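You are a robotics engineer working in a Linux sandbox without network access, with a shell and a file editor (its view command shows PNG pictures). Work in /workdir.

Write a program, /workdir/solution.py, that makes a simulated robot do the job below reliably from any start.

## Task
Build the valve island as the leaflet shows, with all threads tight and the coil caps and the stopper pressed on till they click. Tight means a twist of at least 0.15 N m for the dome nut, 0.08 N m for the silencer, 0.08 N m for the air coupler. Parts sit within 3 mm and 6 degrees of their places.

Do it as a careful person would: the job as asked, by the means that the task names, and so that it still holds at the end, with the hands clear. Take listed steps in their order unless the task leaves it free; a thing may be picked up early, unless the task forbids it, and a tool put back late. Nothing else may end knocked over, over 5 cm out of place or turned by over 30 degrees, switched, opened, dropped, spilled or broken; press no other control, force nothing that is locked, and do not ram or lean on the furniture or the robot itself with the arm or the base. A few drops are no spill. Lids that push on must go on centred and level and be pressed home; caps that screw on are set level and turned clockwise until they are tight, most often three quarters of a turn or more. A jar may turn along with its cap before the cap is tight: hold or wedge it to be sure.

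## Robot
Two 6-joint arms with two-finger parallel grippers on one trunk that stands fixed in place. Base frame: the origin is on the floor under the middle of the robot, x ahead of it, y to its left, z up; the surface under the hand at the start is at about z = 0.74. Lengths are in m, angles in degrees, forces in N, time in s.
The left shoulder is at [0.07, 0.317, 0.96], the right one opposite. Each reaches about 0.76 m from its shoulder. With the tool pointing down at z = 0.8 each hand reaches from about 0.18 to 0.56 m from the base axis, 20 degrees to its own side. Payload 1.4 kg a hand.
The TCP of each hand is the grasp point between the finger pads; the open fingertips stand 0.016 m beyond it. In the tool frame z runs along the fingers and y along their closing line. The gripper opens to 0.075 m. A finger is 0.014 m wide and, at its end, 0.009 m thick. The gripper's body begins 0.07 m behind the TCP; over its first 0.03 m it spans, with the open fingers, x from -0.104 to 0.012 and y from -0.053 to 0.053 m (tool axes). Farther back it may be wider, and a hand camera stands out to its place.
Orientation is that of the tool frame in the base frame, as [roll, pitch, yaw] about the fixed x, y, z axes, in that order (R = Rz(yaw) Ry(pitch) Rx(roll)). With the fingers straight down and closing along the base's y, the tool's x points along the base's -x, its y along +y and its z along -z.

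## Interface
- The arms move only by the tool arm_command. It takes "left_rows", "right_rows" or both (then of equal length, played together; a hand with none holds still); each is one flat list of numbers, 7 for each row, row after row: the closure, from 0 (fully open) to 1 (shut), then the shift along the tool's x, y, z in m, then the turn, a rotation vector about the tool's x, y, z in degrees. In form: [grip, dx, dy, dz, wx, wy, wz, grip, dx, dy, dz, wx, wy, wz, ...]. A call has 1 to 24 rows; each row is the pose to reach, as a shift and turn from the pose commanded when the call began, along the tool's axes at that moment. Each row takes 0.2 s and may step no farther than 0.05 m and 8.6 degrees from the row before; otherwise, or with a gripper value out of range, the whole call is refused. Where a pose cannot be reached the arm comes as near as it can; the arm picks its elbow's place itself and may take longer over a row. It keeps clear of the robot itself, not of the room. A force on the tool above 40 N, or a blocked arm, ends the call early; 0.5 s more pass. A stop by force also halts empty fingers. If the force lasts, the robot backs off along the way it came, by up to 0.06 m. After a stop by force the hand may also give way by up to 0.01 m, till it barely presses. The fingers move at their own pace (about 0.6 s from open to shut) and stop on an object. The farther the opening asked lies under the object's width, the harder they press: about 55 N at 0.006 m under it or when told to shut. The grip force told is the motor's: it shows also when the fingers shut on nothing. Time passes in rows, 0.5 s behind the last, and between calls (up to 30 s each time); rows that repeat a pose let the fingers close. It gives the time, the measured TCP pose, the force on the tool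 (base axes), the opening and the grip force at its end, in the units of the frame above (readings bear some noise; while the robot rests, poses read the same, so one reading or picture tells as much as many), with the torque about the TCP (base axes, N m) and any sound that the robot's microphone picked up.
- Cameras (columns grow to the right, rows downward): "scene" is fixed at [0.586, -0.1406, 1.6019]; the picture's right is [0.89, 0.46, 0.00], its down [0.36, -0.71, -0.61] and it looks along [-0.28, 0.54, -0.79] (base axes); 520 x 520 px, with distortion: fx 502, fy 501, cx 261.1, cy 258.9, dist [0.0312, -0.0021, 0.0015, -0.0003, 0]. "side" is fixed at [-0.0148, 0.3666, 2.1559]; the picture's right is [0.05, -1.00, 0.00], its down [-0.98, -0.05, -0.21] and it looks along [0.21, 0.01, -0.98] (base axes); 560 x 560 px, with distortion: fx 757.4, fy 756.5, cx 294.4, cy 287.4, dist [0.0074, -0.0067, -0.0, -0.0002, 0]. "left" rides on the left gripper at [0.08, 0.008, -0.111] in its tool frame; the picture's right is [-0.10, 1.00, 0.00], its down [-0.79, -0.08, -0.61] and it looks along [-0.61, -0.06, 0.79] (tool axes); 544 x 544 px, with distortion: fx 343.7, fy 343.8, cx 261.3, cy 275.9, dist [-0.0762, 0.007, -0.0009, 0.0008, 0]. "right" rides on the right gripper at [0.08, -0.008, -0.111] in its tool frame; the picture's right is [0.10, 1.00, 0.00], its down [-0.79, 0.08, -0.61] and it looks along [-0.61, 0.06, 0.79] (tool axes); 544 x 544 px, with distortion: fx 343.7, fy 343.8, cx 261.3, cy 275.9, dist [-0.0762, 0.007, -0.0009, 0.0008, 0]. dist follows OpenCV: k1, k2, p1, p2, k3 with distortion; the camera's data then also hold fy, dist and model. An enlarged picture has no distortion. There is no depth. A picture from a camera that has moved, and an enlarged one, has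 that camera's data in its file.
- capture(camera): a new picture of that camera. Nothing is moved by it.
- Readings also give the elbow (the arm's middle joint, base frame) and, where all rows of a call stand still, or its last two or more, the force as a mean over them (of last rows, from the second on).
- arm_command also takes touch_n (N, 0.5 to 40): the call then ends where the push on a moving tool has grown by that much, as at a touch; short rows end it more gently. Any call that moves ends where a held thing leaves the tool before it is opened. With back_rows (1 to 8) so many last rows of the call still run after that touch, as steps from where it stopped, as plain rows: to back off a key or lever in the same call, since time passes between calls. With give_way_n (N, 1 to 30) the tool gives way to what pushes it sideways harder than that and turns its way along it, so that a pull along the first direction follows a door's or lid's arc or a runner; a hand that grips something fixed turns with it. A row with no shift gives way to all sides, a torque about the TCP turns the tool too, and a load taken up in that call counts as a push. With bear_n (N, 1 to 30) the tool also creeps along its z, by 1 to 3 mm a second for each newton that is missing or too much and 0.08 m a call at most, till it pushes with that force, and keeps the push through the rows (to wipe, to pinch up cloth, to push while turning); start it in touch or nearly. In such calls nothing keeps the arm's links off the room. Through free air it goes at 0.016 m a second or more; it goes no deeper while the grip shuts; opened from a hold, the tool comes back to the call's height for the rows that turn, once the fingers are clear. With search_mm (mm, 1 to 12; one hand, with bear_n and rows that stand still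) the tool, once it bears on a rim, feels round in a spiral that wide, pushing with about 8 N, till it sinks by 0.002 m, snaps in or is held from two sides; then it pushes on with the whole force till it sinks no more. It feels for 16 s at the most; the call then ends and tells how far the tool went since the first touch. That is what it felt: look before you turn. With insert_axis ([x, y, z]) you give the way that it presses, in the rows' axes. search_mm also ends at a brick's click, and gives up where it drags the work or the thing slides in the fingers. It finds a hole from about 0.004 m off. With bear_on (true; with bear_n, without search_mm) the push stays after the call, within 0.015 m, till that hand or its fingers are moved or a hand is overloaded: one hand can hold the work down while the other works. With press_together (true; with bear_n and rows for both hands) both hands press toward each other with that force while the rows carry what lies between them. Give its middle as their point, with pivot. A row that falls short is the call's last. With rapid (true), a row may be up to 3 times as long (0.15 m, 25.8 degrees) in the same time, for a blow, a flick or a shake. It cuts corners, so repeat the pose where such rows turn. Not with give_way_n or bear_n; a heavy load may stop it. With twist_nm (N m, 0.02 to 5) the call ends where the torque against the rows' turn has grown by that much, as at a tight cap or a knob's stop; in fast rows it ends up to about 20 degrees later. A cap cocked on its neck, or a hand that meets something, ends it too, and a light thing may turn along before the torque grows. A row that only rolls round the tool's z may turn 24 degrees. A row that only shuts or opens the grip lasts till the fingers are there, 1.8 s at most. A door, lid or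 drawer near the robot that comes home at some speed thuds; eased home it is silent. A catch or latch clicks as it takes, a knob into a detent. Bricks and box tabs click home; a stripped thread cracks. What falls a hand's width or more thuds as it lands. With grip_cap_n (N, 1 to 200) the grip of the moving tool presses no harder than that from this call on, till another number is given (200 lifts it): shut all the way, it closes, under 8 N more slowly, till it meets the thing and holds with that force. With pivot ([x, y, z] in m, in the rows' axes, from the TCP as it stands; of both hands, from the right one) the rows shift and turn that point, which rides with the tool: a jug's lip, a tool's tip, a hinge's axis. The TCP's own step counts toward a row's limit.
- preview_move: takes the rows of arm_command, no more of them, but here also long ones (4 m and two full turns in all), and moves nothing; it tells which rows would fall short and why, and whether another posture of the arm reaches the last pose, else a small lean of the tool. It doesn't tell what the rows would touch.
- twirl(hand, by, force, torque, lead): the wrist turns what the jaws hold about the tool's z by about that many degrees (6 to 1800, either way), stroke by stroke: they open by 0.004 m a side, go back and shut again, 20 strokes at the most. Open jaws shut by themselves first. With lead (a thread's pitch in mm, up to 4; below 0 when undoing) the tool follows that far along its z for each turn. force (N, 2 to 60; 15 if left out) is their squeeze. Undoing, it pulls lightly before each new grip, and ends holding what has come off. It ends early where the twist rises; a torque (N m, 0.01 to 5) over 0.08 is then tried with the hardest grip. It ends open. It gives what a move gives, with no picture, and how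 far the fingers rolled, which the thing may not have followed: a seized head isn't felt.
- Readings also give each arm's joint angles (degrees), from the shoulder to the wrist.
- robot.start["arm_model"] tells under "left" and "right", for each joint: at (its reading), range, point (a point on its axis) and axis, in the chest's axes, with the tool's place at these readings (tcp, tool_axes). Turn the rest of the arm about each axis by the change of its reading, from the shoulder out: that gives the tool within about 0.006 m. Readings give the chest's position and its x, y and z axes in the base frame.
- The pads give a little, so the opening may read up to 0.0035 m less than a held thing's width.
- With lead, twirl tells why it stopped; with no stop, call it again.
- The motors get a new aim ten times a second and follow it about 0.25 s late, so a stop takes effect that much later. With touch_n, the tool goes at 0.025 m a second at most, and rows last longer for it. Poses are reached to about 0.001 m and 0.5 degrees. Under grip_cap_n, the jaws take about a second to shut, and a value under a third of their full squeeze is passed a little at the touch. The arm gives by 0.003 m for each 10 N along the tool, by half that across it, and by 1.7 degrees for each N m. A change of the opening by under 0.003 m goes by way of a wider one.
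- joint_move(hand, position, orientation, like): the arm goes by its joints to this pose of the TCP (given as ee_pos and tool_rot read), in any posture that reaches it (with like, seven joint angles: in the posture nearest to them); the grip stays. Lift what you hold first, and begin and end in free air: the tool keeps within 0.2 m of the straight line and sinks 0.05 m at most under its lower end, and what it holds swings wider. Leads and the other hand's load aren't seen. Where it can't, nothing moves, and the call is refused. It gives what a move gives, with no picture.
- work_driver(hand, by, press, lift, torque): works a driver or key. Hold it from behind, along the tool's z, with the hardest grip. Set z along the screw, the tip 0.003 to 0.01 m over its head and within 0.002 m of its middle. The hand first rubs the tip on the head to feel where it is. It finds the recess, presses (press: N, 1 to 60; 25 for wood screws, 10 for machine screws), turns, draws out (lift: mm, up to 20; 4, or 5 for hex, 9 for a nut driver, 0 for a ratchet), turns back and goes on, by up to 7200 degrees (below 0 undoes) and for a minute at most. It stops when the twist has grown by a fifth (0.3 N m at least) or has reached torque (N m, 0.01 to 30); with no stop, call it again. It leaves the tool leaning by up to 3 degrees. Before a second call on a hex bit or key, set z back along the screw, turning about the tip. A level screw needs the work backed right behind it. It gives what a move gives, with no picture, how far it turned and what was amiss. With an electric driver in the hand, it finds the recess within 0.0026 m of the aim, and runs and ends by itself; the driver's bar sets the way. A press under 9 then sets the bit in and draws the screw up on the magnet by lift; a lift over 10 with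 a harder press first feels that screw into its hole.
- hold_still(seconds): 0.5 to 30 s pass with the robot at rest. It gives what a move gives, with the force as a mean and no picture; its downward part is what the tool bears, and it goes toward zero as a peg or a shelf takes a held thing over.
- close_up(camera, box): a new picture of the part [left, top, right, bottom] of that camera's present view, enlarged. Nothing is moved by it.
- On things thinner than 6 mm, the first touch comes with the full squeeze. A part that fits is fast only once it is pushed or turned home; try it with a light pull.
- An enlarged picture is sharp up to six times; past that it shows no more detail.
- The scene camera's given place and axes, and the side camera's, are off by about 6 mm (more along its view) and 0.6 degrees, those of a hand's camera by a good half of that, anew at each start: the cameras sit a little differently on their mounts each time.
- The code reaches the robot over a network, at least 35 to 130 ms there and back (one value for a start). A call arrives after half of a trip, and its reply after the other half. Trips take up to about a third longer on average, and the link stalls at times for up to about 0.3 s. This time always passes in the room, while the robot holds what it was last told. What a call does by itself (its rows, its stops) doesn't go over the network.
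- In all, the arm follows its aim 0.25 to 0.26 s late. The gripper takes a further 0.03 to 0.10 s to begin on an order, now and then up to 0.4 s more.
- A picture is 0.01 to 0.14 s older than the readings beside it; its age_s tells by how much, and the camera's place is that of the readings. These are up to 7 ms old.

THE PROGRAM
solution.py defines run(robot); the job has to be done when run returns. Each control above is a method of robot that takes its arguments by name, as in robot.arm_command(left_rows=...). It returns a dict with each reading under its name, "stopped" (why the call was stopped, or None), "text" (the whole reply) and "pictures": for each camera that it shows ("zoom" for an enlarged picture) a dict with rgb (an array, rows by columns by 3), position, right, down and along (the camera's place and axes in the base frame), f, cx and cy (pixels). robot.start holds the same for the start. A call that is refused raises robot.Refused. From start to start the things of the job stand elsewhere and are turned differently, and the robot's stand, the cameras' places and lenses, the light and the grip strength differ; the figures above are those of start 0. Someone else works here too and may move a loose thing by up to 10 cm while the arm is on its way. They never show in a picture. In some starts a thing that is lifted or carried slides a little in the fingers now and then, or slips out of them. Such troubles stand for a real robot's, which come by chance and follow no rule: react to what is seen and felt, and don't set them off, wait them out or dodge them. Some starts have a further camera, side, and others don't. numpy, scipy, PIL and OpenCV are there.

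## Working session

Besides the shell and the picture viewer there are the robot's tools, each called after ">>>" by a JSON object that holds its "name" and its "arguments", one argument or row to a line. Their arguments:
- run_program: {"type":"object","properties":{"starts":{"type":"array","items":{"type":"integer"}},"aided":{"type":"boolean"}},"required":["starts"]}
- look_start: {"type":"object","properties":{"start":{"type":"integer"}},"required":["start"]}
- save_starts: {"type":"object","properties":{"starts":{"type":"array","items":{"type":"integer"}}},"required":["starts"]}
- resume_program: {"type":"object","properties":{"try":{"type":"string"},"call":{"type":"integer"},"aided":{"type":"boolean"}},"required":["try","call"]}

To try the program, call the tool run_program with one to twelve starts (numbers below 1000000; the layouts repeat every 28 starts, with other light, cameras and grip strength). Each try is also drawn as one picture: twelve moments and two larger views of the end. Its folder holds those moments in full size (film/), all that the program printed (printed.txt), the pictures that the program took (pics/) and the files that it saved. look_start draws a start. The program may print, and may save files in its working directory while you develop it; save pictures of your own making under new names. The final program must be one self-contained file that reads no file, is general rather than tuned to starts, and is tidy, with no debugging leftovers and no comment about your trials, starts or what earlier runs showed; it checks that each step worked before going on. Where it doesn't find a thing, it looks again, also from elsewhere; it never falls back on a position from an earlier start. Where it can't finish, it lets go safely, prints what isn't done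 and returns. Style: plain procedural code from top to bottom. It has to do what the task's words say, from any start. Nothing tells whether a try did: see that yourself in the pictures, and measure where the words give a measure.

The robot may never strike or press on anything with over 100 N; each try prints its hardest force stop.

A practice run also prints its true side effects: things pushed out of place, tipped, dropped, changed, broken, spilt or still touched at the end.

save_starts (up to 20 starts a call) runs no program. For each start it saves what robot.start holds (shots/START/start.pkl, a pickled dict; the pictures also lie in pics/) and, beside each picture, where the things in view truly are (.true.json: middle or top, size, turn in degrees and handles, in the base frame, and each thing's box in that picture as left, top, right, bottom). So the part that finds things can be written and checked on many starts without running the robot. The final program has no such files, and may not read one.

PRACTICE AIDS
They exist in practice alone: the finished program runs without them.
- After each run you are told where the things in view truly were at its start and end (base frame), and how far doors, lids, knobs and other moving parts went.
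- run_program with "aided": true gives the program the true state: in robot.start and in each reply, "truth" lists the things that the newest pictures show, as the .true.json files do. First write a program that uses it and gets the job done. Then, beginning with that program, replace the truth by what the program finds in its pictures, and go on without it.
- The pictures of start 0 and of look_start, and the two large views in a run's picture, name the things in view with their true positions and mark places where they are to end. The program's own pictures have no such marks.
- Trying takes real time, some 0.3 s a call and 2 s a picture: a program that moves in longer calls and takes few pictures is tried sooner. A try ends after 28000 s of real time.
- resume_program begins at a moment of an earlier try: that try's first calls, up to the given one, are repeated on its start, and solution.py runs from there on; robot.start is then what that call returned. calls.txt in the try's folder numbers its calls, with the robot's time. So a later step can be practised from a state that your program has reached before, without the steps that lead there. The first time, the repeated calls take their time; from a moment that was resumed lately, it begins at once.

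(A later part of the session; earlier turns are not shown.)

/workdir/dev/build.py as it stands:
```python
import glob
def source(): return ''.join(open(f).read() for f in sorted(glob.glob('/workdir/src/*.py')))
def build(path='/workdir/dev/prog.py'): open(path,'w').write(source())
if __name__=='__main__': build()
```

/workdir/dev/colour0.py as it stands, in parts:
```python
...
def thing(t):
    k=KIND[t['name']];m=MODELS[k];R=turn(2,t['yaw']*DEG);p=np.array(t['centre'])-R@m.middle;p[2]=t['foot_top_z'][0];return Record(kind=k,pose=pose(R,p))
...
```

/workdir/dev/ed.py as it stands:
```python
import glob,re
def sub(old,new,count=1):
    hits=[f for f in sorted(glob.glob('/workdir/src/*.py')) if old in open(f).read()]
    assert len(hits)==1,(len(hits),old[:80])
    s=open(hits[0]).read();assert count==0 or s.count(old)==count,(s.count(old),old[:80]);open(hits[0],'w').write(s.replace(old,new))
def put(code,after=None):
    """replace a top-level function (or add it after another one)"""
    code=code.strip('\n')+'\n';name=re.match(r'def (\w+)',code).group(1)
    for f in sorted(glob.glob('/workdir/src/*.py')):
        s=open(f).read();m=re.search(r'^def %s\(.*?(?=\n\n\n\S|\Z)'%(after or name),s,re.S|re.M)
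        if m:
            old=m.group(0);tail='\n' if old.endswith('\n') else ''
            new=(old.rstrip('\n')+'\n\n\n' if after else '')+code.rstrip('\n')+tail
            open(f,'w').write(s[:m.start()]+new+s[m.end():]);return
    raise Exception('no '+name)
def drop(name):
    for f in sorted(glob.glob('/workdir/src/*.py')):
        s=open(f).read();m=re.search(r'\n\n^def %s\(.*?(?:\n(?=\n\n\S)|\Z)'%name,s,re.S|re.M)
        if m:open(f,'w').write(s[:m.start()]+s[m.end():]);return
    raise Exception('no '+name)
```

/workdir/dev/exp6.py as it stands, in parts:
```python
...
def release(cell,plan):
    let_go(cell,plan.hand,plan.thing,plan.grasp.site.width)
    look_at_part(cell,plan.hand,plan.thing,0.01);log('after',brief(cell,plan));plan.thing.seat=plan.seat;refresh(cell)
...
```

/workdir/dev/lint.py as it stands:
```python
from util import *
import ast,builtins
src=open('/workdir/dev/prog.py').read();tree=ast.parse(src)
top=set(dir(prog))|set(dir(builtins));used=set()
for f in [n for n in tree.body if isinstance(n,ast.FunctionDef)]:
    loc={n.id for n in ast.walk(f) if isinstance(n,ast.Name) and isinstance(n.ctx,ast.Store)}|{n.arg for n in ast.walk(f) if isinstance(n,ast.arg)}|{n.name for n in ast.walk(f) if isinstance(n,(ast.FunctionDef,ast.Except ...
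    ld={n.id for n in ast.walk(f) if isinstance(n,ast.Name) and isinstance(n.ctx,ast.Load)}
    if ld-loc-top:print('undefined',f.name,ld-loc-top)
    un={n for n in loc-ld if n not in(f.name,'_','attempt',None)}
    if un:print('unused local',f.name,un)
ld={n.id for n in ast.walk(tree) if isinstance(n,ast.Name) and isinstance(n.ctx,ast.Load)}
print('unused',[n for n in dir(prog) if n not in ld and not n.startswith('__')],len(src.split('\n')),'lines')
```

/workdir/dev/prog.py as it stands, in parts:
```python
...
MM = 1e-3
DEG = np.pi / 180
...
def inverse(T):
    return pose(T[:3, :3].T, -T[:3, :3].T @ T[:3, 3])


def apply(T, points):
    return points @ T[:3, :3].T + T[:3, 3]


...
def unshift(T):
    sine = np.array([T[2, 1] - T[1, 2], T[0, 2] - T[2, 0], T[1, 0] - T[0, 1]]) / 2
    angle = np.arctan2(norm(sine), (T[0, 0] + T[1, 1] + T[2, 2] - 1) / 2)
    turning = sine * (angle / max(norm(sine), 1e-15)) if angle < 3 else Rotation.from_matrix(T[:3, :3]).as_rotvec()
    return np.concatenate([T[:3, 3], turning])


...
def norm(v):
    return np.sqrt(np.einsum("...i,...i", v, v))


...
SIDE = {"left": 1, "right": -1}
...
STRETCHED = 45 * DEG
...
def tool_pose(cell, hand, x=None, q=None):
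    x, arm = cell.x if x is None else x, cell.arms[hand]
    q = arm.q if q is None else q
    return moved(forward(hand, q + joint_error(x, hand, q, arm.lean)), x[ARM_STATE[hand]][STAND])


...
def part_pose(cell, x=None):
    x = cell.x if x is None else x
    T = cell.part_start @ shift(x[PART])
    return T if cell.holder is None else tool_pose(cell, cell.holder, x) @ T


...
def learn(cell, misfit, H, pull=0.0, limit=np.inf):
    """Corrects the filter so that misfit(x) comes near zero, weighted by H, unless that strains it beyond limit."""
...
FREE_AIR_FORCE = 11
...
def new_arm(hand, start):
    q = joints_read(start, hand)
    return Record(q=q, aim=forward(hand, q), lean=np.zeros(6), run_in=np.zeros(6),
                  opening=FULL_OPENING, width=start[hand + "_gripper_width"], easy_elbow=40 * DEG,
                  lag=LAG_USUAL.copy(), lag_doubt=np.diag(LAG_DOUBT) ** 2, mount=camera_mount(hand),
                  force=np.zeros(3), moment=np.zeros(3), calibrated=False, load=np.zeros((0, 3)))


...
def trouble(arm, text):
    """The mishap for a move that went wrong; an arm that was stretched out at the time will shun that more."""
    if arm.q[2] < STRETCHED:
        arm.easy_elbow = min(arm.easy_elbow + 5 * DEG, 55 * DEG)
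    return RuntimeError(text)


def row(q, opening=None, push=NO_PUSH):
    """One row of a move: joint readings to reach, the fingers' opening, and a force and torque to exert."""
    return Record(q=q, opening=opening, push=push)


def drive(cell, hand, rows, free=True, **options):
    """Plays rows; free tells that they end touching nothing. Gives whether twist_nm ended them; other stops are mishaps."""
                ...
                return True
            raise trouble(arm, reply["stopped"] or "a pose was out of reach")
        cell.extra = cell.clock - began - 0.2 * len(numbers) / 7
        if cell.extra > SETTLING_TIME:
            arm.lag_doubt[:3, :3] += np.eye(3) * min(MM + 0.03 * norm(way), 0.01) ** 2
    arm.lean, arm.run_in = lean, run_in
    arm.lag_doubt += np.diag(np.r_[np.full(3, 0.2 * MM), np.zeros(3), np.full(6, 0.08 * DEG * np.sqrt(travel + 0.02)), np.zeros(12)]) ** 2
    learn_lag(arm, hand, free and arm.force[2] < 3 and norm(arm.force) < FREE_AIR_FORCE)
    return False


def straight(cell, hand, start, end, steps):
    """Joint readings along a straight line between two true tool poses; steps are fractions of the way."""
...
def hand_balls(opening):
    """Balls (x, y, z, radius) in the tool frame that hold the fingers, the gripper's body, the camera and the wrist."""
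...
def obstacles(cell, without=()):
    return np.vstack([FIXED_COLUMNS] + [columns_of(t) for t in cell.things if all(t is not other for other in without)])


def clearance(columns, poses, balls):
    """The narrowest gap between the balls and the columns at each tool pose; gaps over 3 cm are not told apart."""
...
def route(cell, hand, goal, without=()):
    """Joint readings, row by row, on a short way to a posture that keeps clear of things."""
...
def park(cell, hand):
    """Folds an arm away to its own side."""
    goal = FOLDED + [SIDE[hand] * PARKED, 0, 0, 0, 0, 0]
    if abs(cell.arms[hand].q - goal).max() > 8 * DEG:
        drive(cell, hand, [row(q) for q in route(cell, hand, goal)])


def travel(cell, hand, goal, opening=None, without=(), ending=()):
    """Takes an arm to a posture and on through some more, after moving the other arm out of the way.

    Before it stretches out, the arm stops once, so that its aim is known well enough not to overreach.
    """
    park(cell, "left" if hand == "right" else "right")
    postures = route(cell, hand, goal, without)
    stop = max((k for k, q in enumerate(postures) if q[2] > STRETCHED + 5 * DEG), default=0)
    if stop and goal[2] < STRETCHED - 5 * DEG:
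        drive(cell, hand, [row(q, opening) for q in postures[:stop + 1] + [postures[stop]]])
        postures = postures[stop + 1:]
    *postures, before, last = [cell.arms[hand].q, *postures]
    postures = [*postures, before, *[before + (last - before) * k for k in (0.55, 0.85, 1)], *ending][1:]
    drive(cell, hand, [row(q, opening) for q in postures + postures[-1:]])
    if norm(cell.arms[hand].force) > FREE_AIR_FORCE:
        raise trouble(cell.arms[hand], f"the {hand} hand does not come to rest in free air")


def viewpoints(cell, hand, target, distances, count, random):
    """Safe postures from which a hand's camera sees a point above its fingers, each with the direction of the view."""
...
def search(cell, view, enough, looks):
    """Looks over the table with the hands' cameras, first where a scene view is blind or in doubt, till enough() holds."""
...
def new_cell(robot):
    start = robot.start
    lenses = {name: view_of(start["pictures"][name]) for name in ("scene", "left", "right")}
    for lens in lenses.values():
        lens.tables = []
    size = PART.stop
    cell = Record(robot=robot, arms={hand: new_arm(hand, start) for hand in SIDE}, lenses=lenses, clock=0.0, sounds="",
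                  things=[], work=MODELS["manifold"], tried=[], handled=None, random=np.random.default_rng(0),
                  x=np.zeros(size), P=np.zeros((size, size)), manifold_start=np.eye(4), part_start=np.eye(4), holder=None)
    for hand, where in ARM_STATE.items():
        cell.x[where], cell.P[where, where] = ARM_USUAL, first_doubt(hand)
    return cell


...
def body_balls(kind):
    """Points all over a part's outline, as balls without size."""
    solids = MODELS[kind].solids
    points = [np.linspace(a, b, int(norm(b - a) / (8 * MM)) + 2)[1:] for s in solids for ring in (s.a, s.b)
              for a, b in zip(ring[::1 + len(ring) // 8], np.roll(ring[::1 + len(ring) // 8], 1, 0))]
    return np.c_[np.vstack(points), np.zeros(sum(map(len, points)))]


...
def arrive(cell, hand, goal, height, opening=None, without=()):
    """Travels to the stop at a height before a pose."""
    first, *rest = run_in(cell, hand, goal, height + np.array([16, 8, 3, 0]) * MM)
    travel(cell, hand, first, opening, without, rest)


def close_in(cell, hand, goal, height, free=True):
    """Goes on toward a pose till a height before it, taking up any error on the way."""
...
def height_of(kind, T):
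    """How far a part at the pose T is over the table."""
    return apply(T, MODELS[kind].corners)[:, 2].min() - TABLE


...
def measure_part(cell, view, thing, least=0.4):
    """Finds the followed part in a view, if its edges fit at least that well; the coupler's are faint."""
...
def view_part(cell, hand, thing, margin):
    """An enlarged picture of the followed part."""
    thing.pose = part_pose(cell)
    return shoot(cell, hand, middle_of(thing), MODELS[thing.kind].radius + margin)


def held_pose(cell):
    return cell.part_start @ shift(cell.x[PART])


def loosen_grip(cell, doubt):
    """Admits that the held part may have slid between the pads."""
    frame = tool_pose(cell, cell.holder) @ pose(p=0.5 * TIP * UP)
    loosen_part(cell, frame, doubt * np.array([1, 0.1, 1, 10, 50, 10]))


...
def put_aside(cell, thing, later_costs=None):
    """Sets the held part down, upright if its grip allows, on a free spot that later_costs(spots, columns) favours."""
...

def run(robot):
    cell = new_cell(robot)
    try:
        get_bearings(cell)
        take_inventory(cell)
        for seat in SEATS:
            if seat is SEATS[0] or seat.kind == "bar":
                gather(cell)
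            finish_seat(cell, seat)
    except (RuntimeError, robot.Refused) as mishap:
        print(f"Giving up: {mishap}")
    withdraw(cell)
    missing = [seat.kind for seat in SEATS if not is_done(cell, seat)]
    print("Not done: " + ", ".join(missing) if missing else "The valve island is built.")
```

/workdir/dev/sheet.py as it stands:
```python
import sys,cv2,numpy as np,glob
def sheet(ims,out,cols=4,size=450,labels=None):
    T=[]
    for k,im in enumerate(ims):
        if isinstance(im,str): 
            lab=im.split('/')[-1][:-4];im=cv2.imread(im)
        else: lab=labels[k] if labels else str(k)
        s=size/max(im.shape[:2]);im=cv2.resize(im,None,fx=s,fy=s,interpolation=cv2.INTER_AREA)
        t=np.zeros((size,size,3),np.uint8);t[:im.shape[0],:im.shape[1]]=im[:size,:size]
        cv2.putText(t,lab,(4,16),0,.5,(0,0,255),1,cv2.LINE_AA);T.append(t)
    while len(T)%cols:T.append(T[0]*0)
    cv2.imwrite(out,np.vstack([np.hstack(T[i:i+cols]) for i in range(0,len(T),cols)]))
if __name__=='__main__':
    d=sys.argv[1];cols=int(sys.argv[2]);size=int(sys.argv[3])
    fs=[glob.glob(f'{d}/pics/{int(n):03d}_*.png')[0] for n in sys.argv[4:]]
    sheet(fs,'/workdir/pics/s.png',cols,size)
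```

```bash
cd /workdir; cat src/j_grasps.py
```

```text
# ---------------------------------------------------------------- choosing grasps
#
# A part goes to its seat in one grasp where that suits both ends. Otherwise it is taken
# in any way that works, and set down upright on a free spot from which a good grasp is open.

TIP = 16 * MM
HOVER = 35 * MM
TIP_CORNERS = np.array([[x, y, TIP] for x in (-6 * MM, 6 * MM) for y in (-0.5, 0.5)])


def site(point, line, width, floor, force=30, cost=0.0):
    """Where a part is gripped: the point, the closing line's angle about z, the width, the tips' lowest height."""
    return Record(point=np.array(point) * MM, axis=turn(2, line * DEG)[:, 0], width=width * MM, floor=floor * MM, force=force, cost=cost)


# The bar is gripped off its middle, so that the hand's camera has one of its holes in view.
SITES = {
    "gasket": [site((0, 0, 1.5), 90, 48, 0, 20), site((0, 0, 1.5), 0, 24, 0, 20, 1.0)],
    "valve": [site((0, 3, 21), 0, 22, 10)],
    "bar": [site((-14, 0, 4), 90, 16, 1, 45)],
    "nut": [site((0, 0, 5.5), 90, 10, 3.5)],
    "coil": [site((0, 0, 18), 0, 22, 9)],
    "cap": [site((0, 0, 7), 0, 18, 2.5)],
    "silencer": [site((0, 0, 11), 90, 17, 9)],
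    "coupler": [site((0, 0, 31), 0, 21.8, 20)],
    "stopper": [site((0, 0, 21), 0, 15, 16)],
}
TILT_COST = {"gasket": 4, "valve": 1, "bar": 3, "nut": 6, "coil": 1, "cap": 2, "silencer": 6, "coupler": 6, "stopper": 2}


def grasp_at(place, side, tilt):
    """The tool's pose in the part's frame, with its y along one side of the closing line and tilted about that."""
    R = np.c_[np.cross(side * place.axis, UP), side * place.axis, UP] @ turn(1, -tilt) @ FINGERS_DOWN
    G = pose(R, place.point - R[:, 2] * (7 + 7 * abs(tilt)) * MM)
    return moved(G, UP * max(place.floor - apply(G, TIP_CORNERS)[:, 2].min(), 0))


GRASPS = {kind: [Record(site=place, tool=grasp_at(place, side, tilt), opening=place.width, cost=place.cost + TILT_COST[kind] * abs(tilt))
                 for place in places for side in (1, -1)[:1 + (MODELS[kind].symmetry == 1)] for tilt in np.array([-22, -12, 0, 12, 25, 35]) * DEG]
          for kind, places in SITES.items()}


def copies(repeats):
    """The turns about z under which a part stays the same."""
    return np.array([pose(turn(2, angle)) for angle in np.arange(repeats or 24) * 2 * np.pi / (repeats or 24)])


def backed_off(poses, distance):
    """Tool poses drawn back from a part: upward between the fingers, or along them where they point toward the platform."""
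    back, line = -poses[..., :3, 2], poses[..., :3, 1]
    upward = UP - line * line[..., 2:] * (abs(line[..., 2:]) > 0.15)
    near = (poses[..., 0, 3] < 0.21) & (abs(poses[..., 1, 3]) < 0.48) & (back[..., 0] > 0)
    poses = poses.copy()
    poses[..., :3, 3] += distance * np.where(near[..., None], back, upward / norm(upward)[..., None])
    return poses


def table_gaps(poses, balls):
    """The hand's room over the table at each pose; the fingertips may touch it, and then the heels must not get there first."""
    leeway = np.interp(above_table(poses, balls[balls[:, 2] > 0.015]), [1.5 * MM, 4.5 * MM], [-2 * MM, 2 * MM])
    heels = above_table(poses, balls[(balls[:, 2] < 0) & (balls[:, 0] < -0.02)]) + leeway
    rest = np.minimum(above_table(poses, balls[balls[:, 2] < -0.015]) + 2 * MM, heels)
    return np.where(above_table(poses, balls * [1, 1, 1, 0]) > -3 * MM, rest, -1)


def sight_gaps(tools, targets):
    """By how much the camera's line of sight from each tool pose to the fingertips' place at another one clears the platform."""
    return platform_gaps((tools @ camera_mount("left"))[..., :3, 3], (targets @ pose(p=TIP * UP))[..., :3, 3])


def pose_costs(cell, hand, poses, opening, columns, lift=HOVER):
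    """How awkward each tool pose is, along with the way to it; infinite where it cannot be had."""
    balls = hand_balls(opening)
    q, above = joints_for(cell, hand, poses), joints_for(cell, hand, backed_off(poses, lift))
    room = np.minimum(room_in_joints(q), room_in_joints(above))
    good = np.flatnonzero((room > 0) & (q[:, 0] * SIDE[hand] > -80 * DEG))
    gaps = np.full(len(poses), -1.0)
    gaps[good] = table_gaps(poses[good], balls)
    good = np.flatnonzero(gaps > -1.5 * MM)
    gaps[good] = np.minimum(gaps[good], clearance(columns, poses[good], balls))
    near = (gaps > -1.5 * MM) & (poses[:, 0, 3] < 0.36)
    gaps[near] = np.minimum(gaps[near], np.minimum(gap_to_itself(hand, q[near]), gap_to_itself(hand, above[near])) / 2)
    good = gaps > -1.5 * MM
    costs = np.full(len(poses), np.inf)
    costs[good] = (3 * np.exp(-gaps[good] / (3 * MM)) + 3 * np.exp(-room[good] / (8 * DEG)) + 0.15 * q[good, 5] ** 2
                   + 1.2 * np.exp((cell.arms[hand].easy_elbow - np.minimum(q, above)[good, 2]) / (12 * DEG))
                   + np.interp(sight_gaps(backed_off(poses[good], lift), poses[good]), [0, 10 * MM], [4, 0]))
    return costs


def mixed_costs(cell, hand, tools, openings, columns, lift=HOVER):
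    """The costs of tool poses whose openings differ along the first axis."""
    openings = np.round(np.asarray(openings) / (2 * MM)) * 2 * MM
    costs = np.empty(tools.shape[:-2])
    for opening in np.unique(openings):
        some = openings == opening
        costs[some] = pose_costs(cell, hand, tools[some].reshape(-1, 4, 4), opening, columns, lift).reshape(costs[some].shape)
    return costs


def grasp_costs(cell, hand, kind, poses, margin, columns, lift=HOVER):
    """The cost of the hand's pose for each good grasp (rows) with the part at each pose (columns), and those poses."""
    tools = poses @ np.array([grasp.tool for grasp in GRASPS[kind]])[:, None]
    return mixed_costs(cell, hand, tools, [grasp.opening + 2 * margin for grasp in GRASPS[kind]], columns, lift), tools


def repeat_costs(cell, tools):
    """A charge on tool poses like those at which something has failed."""
    return sum(2.5 * np.exp(-norm((tools - failed)[..., :3, 3]) / 0.04 - ((tools - failed)[..., :3, :3] ** 2).sum((-1, -2)) / 1.5)
               for failed in cell.tried)


def going_costs(cell, hand, tools):
    """What it costs to go and grip at some tool poses."""
    return 0.3 * norm(joints_for(cell, hand, tools) - cell.arms[hand].q) + repeat_costs(cell, tools)


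def seating_costs(cell, hand, seat, columns):
    """The cost of each good grasp at a seat, and the part's best pose there in the manifold's frame."""
    poses = seat.pose @ copies(ROUND if seat.kind in THREADED else MODELS[seat.kind].symmetry)
    costs, tools = grasp_costs(cell, hand, seat.kind, manifold_pose(cell) @ poses, 2.5 * MM, columns, seat.entry + 30 * MM)
    costs += repeat_costs(cell, tools)
    if seat.kind in THREADED:
        costs = np.mean([np.roll(costs, k, 1) for k in range(5)], 0)
    return costs.min(1) + [grasp.cost for grasp in GRASPS[seat.kind]], poses[costs.argmin(1)]


def working_hands(cell):
    return [hand for hand, arm in cell.arms.items() if arm.calibrated]


def plan_direct(cell, thing, seat):
    """The best single grasp from a part's place to its seat."""
    columns, starts = obstacles(cell, [thing]), thing.pose @ copies(MODELS[thing.kind].symmetry)
    plans = []
    for hand in working_hands(cell):
        costs, tools = grasp_costs(cell, hand, thing.kind, starts, 5 * MM, columns)
        back, goals = seating_costs(cell, hand, seat, columns)
        costs += going_costs(cell, hand, tools) + back[:, None]
        k, copy = np.unravel_index(costs.argmin(), costs.shape)
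        plans.append(Record(cost=costs.min(), hand=hand, thing=thing, grasp=GRASPS[thing.kind][k], start=starts[copy], seat=goals[k]))
    return min(plans, key=lambda plan: plan.cost)


# ---------------------------------------------------------------- moving a part to a better place

SKIN_STEP = 2 * MM
RELAY_COST = 2.5
LYING_COST = 25


def skin_of(shape):
    """Points all over a part's outside; for each the closing line through it, and the part's width and middle along that."""
    counts = np.ceil(np.ptp(shape.corners, axis=0) / SKIN_STEP - 0.1)
    grid = np.stack(np.meshgrid(*[np.arange(n) - (n - 1) / 2 for n in counts]), -1).reshape(-1, 3) * SKIN_STEP + shape.middle
    points, axes = [], []
    for solid in shape.solids:
        heights = grid @ solid.normals.T - solid.offsets
        k, face = np.nonzero((heights > -SKIN_STEP) & (heights.max(1, keepdims=True) <= 0))
        normals = solid.normals[face]
        on_face = grid[k] - normals * heights[k, face][:, None]
        bare = np.all([((on_face + 0.3 * MM * normals) @ s.normals.T - s.offsets).max(1) > 0 for s in shape.solids], 0)
        bare &= (on_face @ solid.normals.T - solid.offsets).max(1) < 0.01 * MM
        points += list(on_face[bare])
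        axes += [n if abs(n[2]) > 0.99 else n * [1, 1, 0] / norm(n[:2]) for n in normals[bare]]
    points, axes = np.array(points), np.array(axes)
    spans = [((points - p) @ axis)[norm(np.cross(points - p, axis)) < 2.5 * MM] for p, axis in zip(points, axes)]
    low, high = np.array([[span.min(), span.max()] for span in spans]).T
    return Record(points=points, axes=axes, widths=high - low, middles=points + axes * (low + high)[:, None] / 2, centre=points.mean(0))


SKINS = {kind: skin_of(MODELS[kind]) for kind in SITES}


def releases_of(kind):
    """The attitudes in which a part may be let go, those in which it then settles, and what each costs."""
    shape, centre = MODELS[kind], SKINS[kind].centre
    foot = shape.corners[shape.corners[:, 2] < 0.5 * MM] - centre
    ways = [(np.eye(4), np.eye(4), 0.0)]
    for way, share in itertools.product(copies(12)[:, :3, 0], (0.4, 0.7, 1, 1.3)[:3 + (kind == "bar")]):
        edge = (foot @ way).max()
        lean = share * min(np.arctan2(edge, 1.1 * shape.corners[:, 2].max()), np.arcsin(min(8 * MM / edge, 1)))
        ways.append((resting(shape, UP * np.cos(lean) - way * np.sin(lean)), np.eye(4), 4 * share ** 2))
    for copy, up in itertools.product(copies(shape.symmetry or 12), shape.lying):
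        rest = resting(shape, copy[:3, :3] @ up)
        ways.append((rest, rest, LYING_COST * (1 - rest[2, 2])))
    return Record(poses=np.array([way[0] for way in ways]), rests=np.array([way[1] for way in ways]), costs=np.array([way[2] for way in ways]))


RELEASES = {kind: releases_of(kind) for kind in SITES}


def release_costs(kind, tools, opening):
    """The cost of each way to let go (columns) of a part that is held with some tool poses in its frame (rows)."""
    poses = (pose(p=TABLE * UP) @ RELEASES[kind].poses @ tools[:, None]).reshape(-1, 4, 4)
    gaps = np.full(len(poses), -1.0)
    steep = (poses[:, 2, 2] < -0.35) & (abs(poses[:, 2, 1]) < 0.7)
    gaps[steep] = table_gaps(poses[steep], hand_balls(opening + 8 * MM))
    costs = np.where(gaps > 0, 3 * np.exp(-abs(gaps) / (4 * MM)) + 2 * (1 + poses[:, 2, 2]), np.inf)
    return costs.reshape(len(tools), -1) + RELEASES[kind].costs


def strew_grasps(random, thing, count):
    """Random tool poses round a part that keep the fingertips over its support; some stand askew to the faces they grip."""
    skin, T = SKINS[thing.kind], thing.pose
    k = random.choice(np.flatnonzero((abs(skin.axes @ T[2, :3]) < 0.6) & (abs(skin.widths - 0.029) < 0.023)), count)
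    R = Rotation.from_euler("ZYX", random.uniform([-180, -68, -45], [180, 48, 45], (count, 3)), degrees=True).as_matrix() @ FINGERS_DOWN
    axes = skin.axes[k] @ T[:3, :3].T
    turning = np.cross(R[:, :, 1], axes * np.sign((axes * R[:, :, 1]).sum(1))[:, None])
    turning /= np.sinc(np.arcsin(np.minimum(norm(turning), 1)) / np.pi)[:, None]
    askew = np.minimum(np.clip(random.uniform(-25, 50, count), 0, 42) * DEG, norm(turning))
    rest = turning * (askew / norm(turning))[:, None]
    openings = skin.widths[k] + askew * random.uniform(8 * MM, 26 * MM, count)
    tools, squared = np.tile(np.eye(4), (2, count, 1, 1))
    tools[:, :3, :3] = Rotation.from_rotvec(turning - rest).as_matrix() @ R
    squared[:, :3, :3] = Rotation.from_rotvec(turning).as_matrix() @ R
    middles = apply(T, skin.middles[k])
    tools[:, :3, 3] = middles - (tools[:, :3, :3] @ random.uniform([-3 * MM, 0, 5 * MM], [3 * MM, 0, 14 * MM], (count, 3))[..., None])[..., 0]
    floors = (tools[:, 2, 3] + TIP * tools[:, 2, 2] - 6 * MM * abs(tools[:, 2, 0]) - (openings / 2 + 6 * MM) * abs(tools[:, 2, 1])
              - apply(T, MODELS[thing.kind].corners)[:, 2].min())
    tools[:, :3, 3] += (backed_off(tools, 1.0) - tools)[:, :3, 3] * (np.maximum(-floors, 0) / np.sqrt(1 - tools[:, 2, 1] ** 2))[:, None]
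    squared[:, :3, 3] = middles + Rotation.from_rotvec(rest).apply(tools[:, :3, 3] - middles)
    return Record(k=k, tools=tools, squared=squared, askew=askew, openings=openings, floors=floors)


def between_fingers(points, tools, margin):
    """For each tool pose, where points lie along its closing line; zero for those beside the fingers."""
    x, y, z = ((points - tools[:, None, :3, 3]) @ tools[:, :3, :3]).T
    heel = np.interp(z, [-44 * MM, 0, TIP], [-95 * MM, -14 * MM, -6 * MM])
    return (y * ((z < TIP - 0.3 * MM + margin) & (x < 6 * MM + margin) & (x > heel - margin))).T


def rough_grasps(cell, hand, thing, count, columns):
    """The best few of many random grasps that bite well and let the part be set down."""
    skin, many = SKINS[thing.kind], strew_grasps(cell.random, thing, count)
    points, widths, own = apply(thing.pose, skin.points), skin.widths[many.k], inverse(thing.pose)
    lever = norm(np.cross(skin.middles - skin.centre, skin.axes))[many.k]
    costs = (mixed_costs(cell, hand, many.tools, many.openings + 8 * MM, columns) + going_costs(cell, hand, many.tools)
             + 11 * many.askew + 1.5 * (1 + many.tools[:, 2, 2]) + lever / 0.025)
    sideways = np.interp(-many.squared[:, :3, 2] @ thing.pose[:3, 2], [0.3, 0.6], [LYING_COST, 0])
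    order, grasps = np.argsort(costs + sideways)[:min(np.isfinite(costs).sum(), 1200)], []
    for some in [order[first:first + 100] for first in range(0, len(order), 100)]:
        held, half = between_fingers(points, many.squared[some], 0), widths[some, None] / 2
        met = held * (between_fingers(points, backed_off(many.tools[some], 1.5 * MM * (thing.kind != "gasket")), 0) != 0)
        area = np.minimum((met > half - MM).sum(1), (met < MM - half).sum(1)) * SKIN_STEP ** 2
        passed = np.max([abs(between_fingers(points, backed_off(many.tools[some], d), 2 * MM)).max(1) for d in (0, 9 * MM)], 0)
        area *= 4 if thing.kind == "gasket" else 1
        good = (area > 10 * MM ** 2) & (abs(held) < half + 1.2 * MM).all(1) & (passed < many.openings[some] / 2 + 1.5 * MM)
        for k, bite in zip(some[good], area[good]):
            place = Record(point=skin.middles[many.k[k]], axis=skin.axes[many.k[k]], width=widths[k],
                           floor=many.floors[k] * (many.floors[k] > MM), force=20 if thing.kind == "gasket" else 50)
            grasp = Record(site=place, tool=own @ many.tools[k], squared=own @ many.squared[k], opening=many.openings[k],
                           cost=costs[k] + 70 * MM ** 2 / bite)
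            grasp.promise = grasp.cost + release_costs(thing.kind, grasp.squared[None], place.width).min()
            grasps.append(grasp)
    return sorted((grasp for grasp in grasps if grasp.promise < np.inf), key=lambda grasp: grasp.promise)[:6]


def free_spots(cell, kind, columns):
    """Poses at some places amid the things on the table, well apart, with room round them and within easy reach."""
    count, tried = (24, 1500) if kind == "bar" else (9, 500)
    places = table_places(cell.bench, (-0.42, 0.42), (-0.08, 0.24), 0.015)
    reach = np.array([norm((places - shoulder(hand))[:, :2]) for hand in working_hands(cell)])
    merits = np.minimum(gap_to(columns, places + [0, 0, 2 * MM]), 0.08) - 0.25 * abs(reach - 0.38).min(0)
    merits += 0.015 * (reach.max(0) < 0.5) - (places[:, 0] < 0.25) + 0.005 * cell.random.random(len(places))
    inside = (places[:, :2] @ cell.ground[:, :2].T + cell.ground[:, 2]).max(1) < -0.035
    spots = []
    for place in places[inside][np.argsort(-merits[inside])[:tried]]:
        if len(spots) < count and all(norm(place - spot) > 0.07 for spot in spots):
            spots.append(place)
    return np.array([pose(p=spot) @ copies(12) for spot in spots])


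def body_balls(kind):
    """Points all over a part's outline, as balls without size."""
    solids = MODELS[kind].solids
    points = [np.linspace(a, b, int(norm(b - a) / (8 * MM)) + 2)[1:] for s in solids for ring in (s.a, s.b)
              for a, b in zip(ring[::1 + len(ring) // 8], np.roll(ring[::1 + len(ring) // 8], 1, 0))]
    return np.c_[np.vstack(points), np.zeros(sum(map(len, points)))]


def onward_costs(cell, seat, spots, columns):
    """What it will cost to bring a part to a seat from each of some upright poses."""
    costs = np.min([(grasp_costs(cell, hand, seat.kind, spots.reshape(-1, 4, 4), 5 * MM, columns)[0]
                     + seating_costs(cell, hand, seat, columns)[0][:, None]).min(0) for hand in working_hands(cell)], 0)
    repeats = MODELS[seat.kind].symmetry or 12
    return np.minimum(np.tile(costs.reshape(len(spots), repeats, -1).min(1), repeats).ravel(), 20)


def plan_release(cell, hand, thing, tool, width, spots, onward, columns):
    """Where to let go of a part that is held with a tool pose in its frame; one that has to lie is laid with its top toward the arm."""
    spots, ways = spots.reshape(-1, 4, 4), RELEASES[thing.kind]
    first = release_costs(thing.kind, tool[None], width)[0]
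    best = Record(cost=np.inf)
    for k in np.argsort(first)[:12]:
        if first[k] + onward.min() + 2 < best.cost:
            poses, rests = spots @ ways.poses[k], spots @ ways.rests[k]
            inward = (shoulder(hand) - rests[:, :3, 3]) * [1, 1, 0]
            gaps = clearance(columns, rests, body_balls(thing.kind))
            costs = (first[k] + pose_costs(cell, hand, poses @ tool, width + 8 * MM, columns) + repeat_costs(cell, poses @ tool)
                     + 2 * norm((poses - thing.pose)[:, :3, 3]) + np.where(gaps > 10 * MM, 20 * np.exp(-abs(gaps) / (7 * MM)), np.inf)
                     + np.where(rests[:, 2, 2] > 0.9, onward, onward.min() + 4 - 4 * (rests[:, :3, 2] * inward).sum(1) / norm(inward)))
            if costs.min() < best.cost:
                best = Record(cost=costs.min(), pose=poses[costs.argmin()], rest=rests[costs.argmin()])
    return best


def plan_relay(cell, thing, later_costs):
    """The best grasp with which to set a part down on a spot that later_costs(spots, columns) favours."""
    columns = obstacles(cell, [thing])
    spots = free_spots(cell, thing.kind, columns)
    onward = later_costs(spots, columns)
    best = Record(cost=np.inf)
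    for count in (2000, 12000, 60000):
        for hand in working_hands(cell):
            for grasp in rough_grasps(cell, hand, thing, count, columns):
                if RELAY_COST + grasp.promise + onward.min() < best.cost:
                    cost = RELAY_COST + grasp.cost + plan_release(cell, hand, thing, grasp.squared, grasp.site.width, spots, onward, columns).cost
                    best = min(best, Record(cost=cost, hand=hand, thing=thing, grasp=grasp, start=thing.pose, seat=None), key=lambda plan: plan.cost)
        if best.cost < onward.min() + np.log(count) + 2:
            break
    return best


def plan_move(cell, things, seat):
    """The cheapest next move that brings one of some like parts to a seat or nearer to it, or None."""
    best = min((plan_direct(cell, thing, seat) for thing in things), key=lambda plan: plan.cost)
    for thing in things:
        if best.cost > (RELAY_COST + 4 if best.seat is not None else 14):
            best = min(best, plan_relay(cell, thing, functools.partial(onward_costs, cell, seat)), key=lambda plan: plan.cost)
    return best if best.cost < np.inf else None
```

```bash
cd /workdir; cp -r src src_bak12; env | grep -i thread; grep -n "put_aside(\|lower_onto(\|find_in_hand(\|Refused" src/*.py; sed -n 1,40p src/a_geometry.py; grep -n "def learn(" -A22 src/e_calibration.py;  grep -n "def part_pose(" -A8 src/e_calibration.py
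```

```text
src/k_handling.py:149:def find_in_hand(cell, view, thing):
src/k_handling.py:281:    find_in_hand(cell, view_part(cell, hand, thing, 0.008), thing)
src/k_handling.py:296:def lower_onto(cell, hand, thing, goal):
src/k_handling.py:302:        find_in_hand(cell, view_part(cell, hand, thing, 0.008), thing)
src/k_handling.py:308:def put_aside(cell, thing, later_costs=None):
src/k_handling.py:317:        lower_onto(cell, hand, thing, release.pose)
src/k_pushing.py:148:        put_aside(cell, pick.thing, onward)
src/k_pushing.py:186:        put_aside(cell, held[0])
src/l_mounting.py:26:    find_in_hand(cell, view, thing)
src/n_job.py:76:        put_aside(cell, cell.handled)
src/n_job.py:106:        put_aside(cell, thing, onward)
src/n_job.py:149:        except (RuntimeError, cell.robot.Refused) as mishap:
src/n_job.py:171:        return put_aside(cell, plan.thing, functools.partial(onward_costs, cell, seat))
src/n_job.py:212:        except (RuntimeError, cell.robot.Refused) as mishap:
src/n_job.py:230:        except (RuntimeError, cell.robot.Refused) as mishap:
src/n_job.py:244:    except (RuntimeError, robot.Refused) as mishap:
"""Builds the valve island with two soft arms, guided by the cameras on the hands.

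The program calibrates each arm against the manifold, finds the parts by matching
solid models to its pictures, plans grasps that suit both the pick and the fit,
and checks each part on the manifold before it goes on to the next.
"""
import functools
import itertools
import math
import time
from types import SimpleNamespace as Record

import cv2
import numpy as np
from scipy.spatial import ConvexHull
from scipy.spatial.transform import Rotation

MM = 1e-3
DEG = np.pi / 180
TABLE = 0.74
UP = np.array([0.0, 0.0, 1.0])


# ---------------------------------------------------------------- poses

def turn(axis, angle):
    """Rotation about the x (0), y (1) or z (2) axis, by one angle or by many."""
    R, i, j = np.zeros((*np.shape(angle), 3, 3)), (axis + 1) % 3, (axis + 2) % 3
    c, s = np.cos(angle), np.sin(angle)
    R[..., axis, axis], R[..., i, i], R[..., j, j], R[..., j, i], R[..., i, j] = 1, c, c, s, -s
    return R


def pose(R=np.eye(3), p=(0, 0, 0)):
    T = np.zeros((*R.shape[:-2], 4, 4))
    T[..., :3, :3], T[..., :3, 3], T[..., 3, 3] = R, p, 1
    return T


def inverse(T):
129:def learn(cell, misfit, H, pull=0.0, limit=np.inf):
130-    """Corrects the filter so that misfit(x) comes near zero, weighted by H, unless that strains it beyond limit."""
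131-    x = cell.x
132-    for attempt in range(2):
133-        A = slope(misfit, x)
134-        gain = np.linalg.inv(np.eye(len(H)) + H @ A @ cell.P @ A.T)
135-        gap = misfit(x) + A @ (cell.x - x)
136-        x = cell.x + cell.P @ A.T @ gain @ (pull - H @ gap)
137-    strain = gap @ gain @ H @ gap
138-    if strain < limit:
139-        P = cell.P - cell.P @ A.T @ gain @ H @ A @ cell.P
140-        cell.x, cell.P = x, (P + P.T) / 2
141-    return strain
142-
143-
144-def doubt_of(cell, place):
145-    """Covariance of a pose that depends on the filter's state, in that pose's own frame."""
146-    back = inverse(place(cell.x))
147-    A = slope(lambda x: unshift(back @ place(x)), cell.x)
148-    return A @ cell.P @ A.T
149-
150-
151-def learn_fit(cell, place, fit, limit=np.inf):
59:def part_pose(cell, x=None):
60-    x = cell.x if x is None else x
61-    T = cell.part_start @ shift(x[PART])
62-    return T if cell.holder is None else tool_pose(cell, cell.holder, x) @ T
63-
64-
65-def joints_for(cell, hand, T, lean=0.0):
66-    """The joint readings at which the tool truly stands at T (one pose or many); out of reach, the elbow is past its limit."""
67-    T = T.copy()
```

```bash
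cd /workdir; cat > dev/t2.py <<'E'
import re,glob,collections
c=collections.Counter()
for f in sorted(glob.glob('runs/03[789]_*/log.txt')):
    for l in open(f):
        m=re.search(r'plan (\w+) (left|right) cost .* \[ *(-?\d+)\. +(-?\d+)\. +(-?\d+)\.\] up \[(.*)\]',l)
        if m and abs(float(m.group(6).split()[2]))>0.98 and float(m.group(6).split()[2])>0:
            c[int(m.group(5)) if int(m.group(5))<3 else 3]+=1
            if int(m.group(5))<=-2:print(f.split('/')[1],l.strip()[:150])
print(sorted(c.items()))
E
timeout 60 python dev/t2.py | tail -40
```

```text
037_start170 [861 2079/4135/533] plan cap left cost 1.9 w 18 tilt 2  cap [381.  88.  -3.] up [-0.03  0.01  1.  ]
037_start176 [806 1700/3743/347] plan silencer right cost 3.9 w 17 tilt 5  silencer [ 485. -404.   -5.] up [0.04 0.08 1.  ]
037_start176 [910 1944/4139/384] plan silencer right cost 1.7 w 17 tilt 0  silencer [ 491. -408.   -2.] up [-0.  0.  1.]
038_start180 [264 487/863/110] plan bar right cost 11.3 w 16 tilt 3 relay askew 0 bar [ 434. -133.   -8.] up [-0.13  0.    0.99]
038_start185 [294 638/1113/194] plan bar left cost 3.9 w 16 tilt 6  bar [461. 271.  -2.] up [-0.09 -0.04  1.  ]
039_start180 [265 489/502/114] plan bar right cost 3.1 w 16 tilt 4  bar [ 433. -140.   -3.] up [-0.13  0.    0.99]
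[(-8, 1), (-5, 1), (-3, 2), (-2, 2), (-1, 1), (0, 656), (2, 2), (3, 7)]
```

```bash
cd /workdir/dev; cat > e.py <<'E'
from ed import *
put('''
def spreading(cell, hand, postures, opening):
    """Rows through some postures; the fingers take a new opening once the rest of the way has room for it."""
    arm = cell.arms[hand]
    gaps = clearance(obstacles(cell), tool_pose(cell, hand, q=np.array([arm.q, *postures])), hand_balls(opening or arm.opening))
    tight = np.flatnonzero(gaps < min(gaps[-1] - MM, 10 * MM))
    first = min(tight.max(initial=-2) + 2, len(postures) - 4)
    return [row(q, opening if k >= first else None) for k, q in enumerate(postures)]
''','park')
put('''
def travel(cell, hand, goal, opening=None, without=(), ending=()):
    """Takes an arm to a posture and on through some more, after moving the other arm out of the way.

    Before it stretches out, the arm stops once, so that its aim is known well enough not to overreach.
    """
    park(cell, "left" if hand == "right" else "right")
    postures = route(cell, hand, goal, without)
    stop = max((k for k, q in enumerate(postures) if q[2] > STRETCHED + 5 * DEG), default=0)
    *postures, before, last = [cell.arms[hand].q, *postures]
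    postures = [*postures, before, *[before + (last - before) * k for k in (0.55, 0.85, 1)], *ending][1:]
    rows = spreading(cell, hand, postures + postures[-1:], opening)
    if stop and goal[2] < STRETCHED - 5 * DEG:
        drive(cell, hand, rows[:stop + 1] + [row(postures[stop])])
        rows = rows[stop + 1:]
    drive(cell, hand, rows)
    if norm(cell.arms[hand].force) > FREE_AIR_FORCE:
        raise trouble(cell.arms[hand], f"the {hand} hand does not come to rest in free air")
''')
put('''
def find_in_hand(cell, view, thing, needed=True):
    """Measures the held part, allowing for ever larger slides if it isn't where it was; gives whether it was found."""
    for doubt in (0, 1.5 * MM, 5 * MM):
        loosen_grip(cell, doubt)
        if measure_part(cell, view, thing):
            cell.arms[cell.holder].load = apply(held_pose(cell), body_balls(thing.kind)[:, :3])
            return True
    if needed:
        raise RuntimeError(f"the {thing.kind} is not in the fingers as it was")
    return False
''')
put('''
def lower_onto(cell, hand, thing, goal, by_sight):
    """Carries the held part over a pose, sees how it lies in the fingers, and lowers it; unseen, it stays a little higher."""
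    for attempt in range(2):
        arrive(cell, hand, goal @ inverse(held_pose(cell)), 20 * MM, without=[thing])
        before = held_pose(cell)
        loosen_grip(cell, 0.3 * MM)
        seen = find_in_hand(cell, view_part(cell, hand, thing, 0.008), thing, by_sight)
        if norm(unshift(inverse(before) @ held_pose(cell))[3:]) < 5 * DEG:
            break
    close_in(cell, hand, goal @ inverse(held_pose(cell)), -2 * MM if seen else MM, False)
''')
sub('def put_aside(cell, thing, later_costs=None):','def put_aside(cell, thing, later_costs=None, by_sight=True):')
sub('lower_onto(cell, hand, thing, release.pose)','lower_onto(cell, hand, thing, release.pose, by_sight)')
sub('        put_aside(cell, cell.handled)','        put_aside(cell, cell.handled, by_sight=False)')
put('''
def rest_on_table(cell, thing):
    """Tells the filter that the followed part, if it seems sunk into the table, lies on it."""
    if height_of(thing.kind, part_pose(cell)) < -1.5 * MM:
        learn(cell, lambda x: np.array([height_of(thing.kind, part_pose(cell, x))]), np.eye(1) / (0.5 * MM) ** 2)
        thing.pose = part_pose(cell)
''','follow')
sub('''            return False
        gap = unshift(inverse(goal) @ thing.pose @ grasp.tool)
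''','''            return False
        rest_on_table(cell, thing)
        gap = unshift(inverse(goal) @ thing.pose @ grasp.tool)
''')
sub('except (RuntimeError, cell.robot.Refused) as mishap:','except cell.mishaps as mishap:',0)
sub('except (RuntimeError, robot.Refused) as mishap:','except Exception as mishap:')
sub('''cell = Record(robot=robot, arms={hand: new_arm(hand, start) for hand in SIDE}, lenses=lenses, clock=0.0, sounds="",
''','''cell = Record(robot=robot, mishaps=(RuntimeError, ValueError, IndexError, robot.Refused),
                  arms={hand: new_arm(hand, start) for hand in SIDE}, lenses=lenses, clock=0.0, sounds="",
''')
sub('''def run(robot):
''','''def run(robot):
    cv2.setNumThreads(1)
''')
E
python e.py; python lint.py; cd ..; grep -n "#" dev/prog.py | grep -v "# -----" | cut -c1-190; grep -n "print(" dev/prog.py; awk 'length>160' dev/prog.py | wc -l; sed -n 125,191p src/k_pushing.py
```

```text
unused ['run'] 3292 lines
335:# Colour clusters of each stuff, against the table: weight, brightness and two hues, and the root of their covariance.
735:#
736:# One Kalman filter holds the errors of both arms and their cameras, the manifold's place,
737:# and the pose of the one part being handled (in the base frame, or in the tool's once it is held).
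896:#
897:# A joint rests off its command by a bias and by its friction. A second filter learns both for each arm,
898:# with the shifts that the controller adds to its aim, and each row is commanded that much beyond its goal.
1935:#
1936:# A part goes to its seat in one grasp where that suits both ends. Otherwise it is taken
1937:# in any way that works, and set down upright on a free spot from which a good grasp is open.
1949:# The bar is gripped off its middle, so that the hand's camera has one of its holes in view.
2604:#
2605:# The pusher is the end of the shut fingers or, for a longer reach, the end of the bar, held aslope.
2606:# Its path has six poses: high and low over the start, the start, the stop, low and high over the stop.
2908:#
2909:# A part is run down its thread in long strokes, till the twist rises. Then it is gripped anew,
2910:# and turned on slowly till the twist is well over the one asked.
2296:            print(f"drawing back: {mishap}")
3192:            print(f"gathering: {mishap}")
3255:            print(f"{seat.kind}: {mishap}")
3273:            print(f"withdrawing: {mishap}")
3288:        print(f"Giving up: {mishap}")
3291:    print("Not done: " + ", ".join(missing) if missing else "The valve island is built.")
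0
    for bar in loose_parts(cell, "bar") if best.cost > 16 and thing.kind != "bar" else ():
        columns, starts, pushes = obstacles(cell, [bar]), bar.pose @ copies(2), open_pushes(cell, thing, [bar])
        spots = free_spots(cell, "bar", columns).reshape(-1, 4, 4)
        spots = spots[clearance(columns, spots, body_balls("bar")) > 12 * MM]
        for hand, grasp in itertools.product(working_hands(cell), BAR_GRASPS) if pushes else ():
            costs = picking_costs(cell, hand, grasp, np.vstack([starts, spots]), columns) + FAIR_PICK * (np.arange(len(spots) + 2) > 1)
            if costs.min() < 2 * FAIR_PICK:
                push = best_push(cell, hand, thing, pushes, [bar], grasp.tool, best.cost - grasp.cost - costs.min())
                push.cost += grasp.cost + costs.min()
                push.pick = Record(cost=costs[:2].min(), hand=hand, thing=bar, grasp=grasp, start=starts[costs[:2].argmin()])
                best = min(best, push, key=lambda plan: plan.cost)
    return best


def take_bar(cell, pick):
    """Takes the bar as planned for a push, and tells whether it did; one that lies badly for that is only laid better."""
    if pick.cost < FAIR_PICK:
        return take(cell, pick)
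    onward = functools.partial(picking_costs, cell, pick.hand, pick.grasp)
    plan = plan_relay(cell, pick.thing, onward)
    if plan.cost == np.inf:
        raise RuntimeError("no grasp is open on the bar")
    if take(cell, plan):
        put_aside(cell, pick.thing, onward)
    return False


def sweep(cell, push, held):
    """Brings the pusher down behind a part, moves it slowly along the table, and lifts it off; tells whether the way there was clear."""
    hand, postures = push.hand, []
    goal = joints_for(cell, hand, push.path[0])
    cell.tried.append(push.path[2])
    if gaps_along(cell, hand, route(cell, hand, goal, held), obstacles(cell, held)).min() < 2 * MM:
        return False
    travel(cell, hand, goal, None if held else MM, held)
    measure_manifold(cell, shoot(cell, hand))
    glide(cell, hand, [push.path[1]])
    stops = [tool_pose(cell, hand), *push.path[2:]]
    for start, end in zip(stops, stops[1:]):
        postures += straight(cell, hand, start, end, paced(norm((end - start)[:3, 3]), 4 * MM, 8 * MM, 3 * MM))
    loosen_manifold(cell, 3 * MM)
    drive(cell, hand, [row(q) for q in postures + postures[-1:]])
    return True


def push_part(cell, thing):
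    """Pushes a part once toward a place where it can be gripped, and finds it again; gives False if no push is open."""
    if not look_closer(cell, thing):
        return True
    plan = plan_push(cell, thing)
    if plan.cost == np.inf:
        return False
    held = [] if plan.pick is None else [plan.pick.thing]
    if held and not take_bar(cell, plan.pick):
        return True
    for attempt in range(3):
        push = best_push(cell, plan.hand, thing, plan.pushes, held, inverse(held_pose(cell)) if held else np.eye(4))
        if push.cost < np.inf and sweep(cell, push, held):
            thing.pose = moved(thing.pose, push.way)
            break
    if held:
        put_aside(cell, held[0])
    cell.things, cell.handled = others_than(cell, thing), thing
    if gap_to(columns_of(cell.things[0]), middle_of(thing)) < 0.15:
        regain_manifold(cell)
    search(cell, survey(cell), lambda: shortfall(cell, thing.kind) <= 0, 6)
    return True
```

```bash
cd /workdir; cat dev/util.py | head -20; sed -n 1,30p dev/plan2.py; ls runs/039_start174 | head -30
```

```text
import sys,pickle,json,time,glob,os;sys.path.insert(0,'/workdir/dev')
import build;build.build()
from prog import *
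import prog
from sheet import sheet
np.set_printoptions(precision=2,suppress=True,linewidth=170)
KIND={'valve manifold':'manifold','valve gasket':'gasket','air valve':'valve','solenoid coil':'coil','clamp bar':'bar','coil cap':'cap','dome nut':'nut','silencer':'silencer','air coupler':'coupler'}
def tthing(t):
    k=KIND[t['name']];m=MODELS[k];R=turn(2,t['yaw']*DEG);p=np.array(t['centre'])-R@m.middle;p[2]=t['foot_top_z'][0];return Record(kind=k,pose=pose(R,p),tilt=t['tilt'],centre=np.array(t['centre']),seat=None)
def truth(k):
    out={}
    for f in glob.glob(f'/workdir/shots/{k%28}/pics/*.true.json'):
        for t in json.load(open(f))['things']:
            if t['name'] in KIND:out[tuple(t['centre'])]=tthing(t)
    return sorted(out.values(),key=lambda t:t.kind!='manifold')
def overlay(v,things,k=1,text=True):
    im=cv2.resize(v.rgb[:,:,::-1],None,fx=k,fy=k,interpolation=cv2.INTER_CUBIC);u=Record(**vars(v));u.f=v.f*k;u.c=(v.c+.5)*k-.5
    for t in things:
        c=paint(np.zeros(im.shape[:2],np.uint8),u,MODELS[t.kind],t.pose);e=(cv2.dilate(c,np.ones((2,2)))!=cv2.erode(c,np.ones((2,2))));im[e]=(255,0,255)
        if text and e.any():
from util import *
def load(k):
    cell=pickle.load(open(f'/workdir/dev/inv/{k}.pkl','rb'))
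    for a in cell.arms.values():a.easy_elbow=40*DEG
    fix=truth(k)[0].pose@inverse(cell.things[0].pose)
    for t in cell.things:t.pose=fix@t.pose
    set_manifold(cell,cell.things[0].pose,MM);cell.bench=fix@cell.bench
    for t in truth(k)[1:]:
        if shortfall(cell,t.kind)>0 and all(norm((middle_of(t)-middle_of(u))[:2])>.025 for u in cell.things if u.kind==t.kind):cell.things.append(t)
    cell.ground=ConvexHull(np.vstack([apply(t.pose,MODELS[t.kind].corners)[:,:2] for t in cell.things if t.kind!='leaflet'])).equations
    return cell
def desc(p):
    g=p.grasp;T=p.start@g.tool;return '%s%s%s%.0f'%(p.thing.kind,'' if p.seat is not None else '>',p.hand[0].upper(),p.cost)+('' if p.seat is not None else '(t%.0f a%.0f)'%(np.arccos(-T[2,2])/DEG,norm(unshift(inverse(g.tool)@g.squared)[3:])/DEG))
def one(k):
    cell=load(k);s='';t0=time.time();M=cell.things[0].pose;n=0
    for st in STEPS:
        for seat in st:
            c=loose_parts(cell,seat.kind)
            if not c:
                cell.things.append(Record(kind=seat.kind,pose=M@seat.pose,seat=seat.pose));s+=' ?'+seat.kind;continue
            for i in range(4):
                p=plan_move(cell,c,seat)
                if p is None:t=c[0];s+=' %s--(%.2f,%.2f)'%(seat.kind,*t.pose[:2,3]);break
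                t=p.thing
                if p.cost>(9 if p.seat is not None else 17):s+=' '+desc(p)
                if p.seat is not None:break
                cols=obstacles(cell,[t]);spots=free_spots(cell,t.kind,cols);r=plan_release(cell,p.hand,t,p.grasp.squared,p.grasp.site.width,spots,onward_costs(cell,seat,spots,cols),cols)
                t.pose=r.rest;n+=1;s+='L' if r.rest[2,2]<.9 else ''
            t.seat=seat.pose;t.pose=M@seat.pose
    return '%d %d relays %.0fs'%(k,n,time.time()-t0)+s
calls.txt
ck00.pkl
ck01.pkl
ck02.pkl
ck03.pkl
ck04.pkl
ck05.pkl
ck06.pkl
drives.pkl
film
film.png
log.txt
m
mishap461.pkl
mishap95.pkl
near107.pkl
near124.pkl
near147.pkl
near167.pkl
near183.pkl
near204.pkl
near223.pkl
near231.pkl
near248.pkl
near265.pkl
near282.pkl
near301.pkl
near57.pkl
near78.pkl
pics
```

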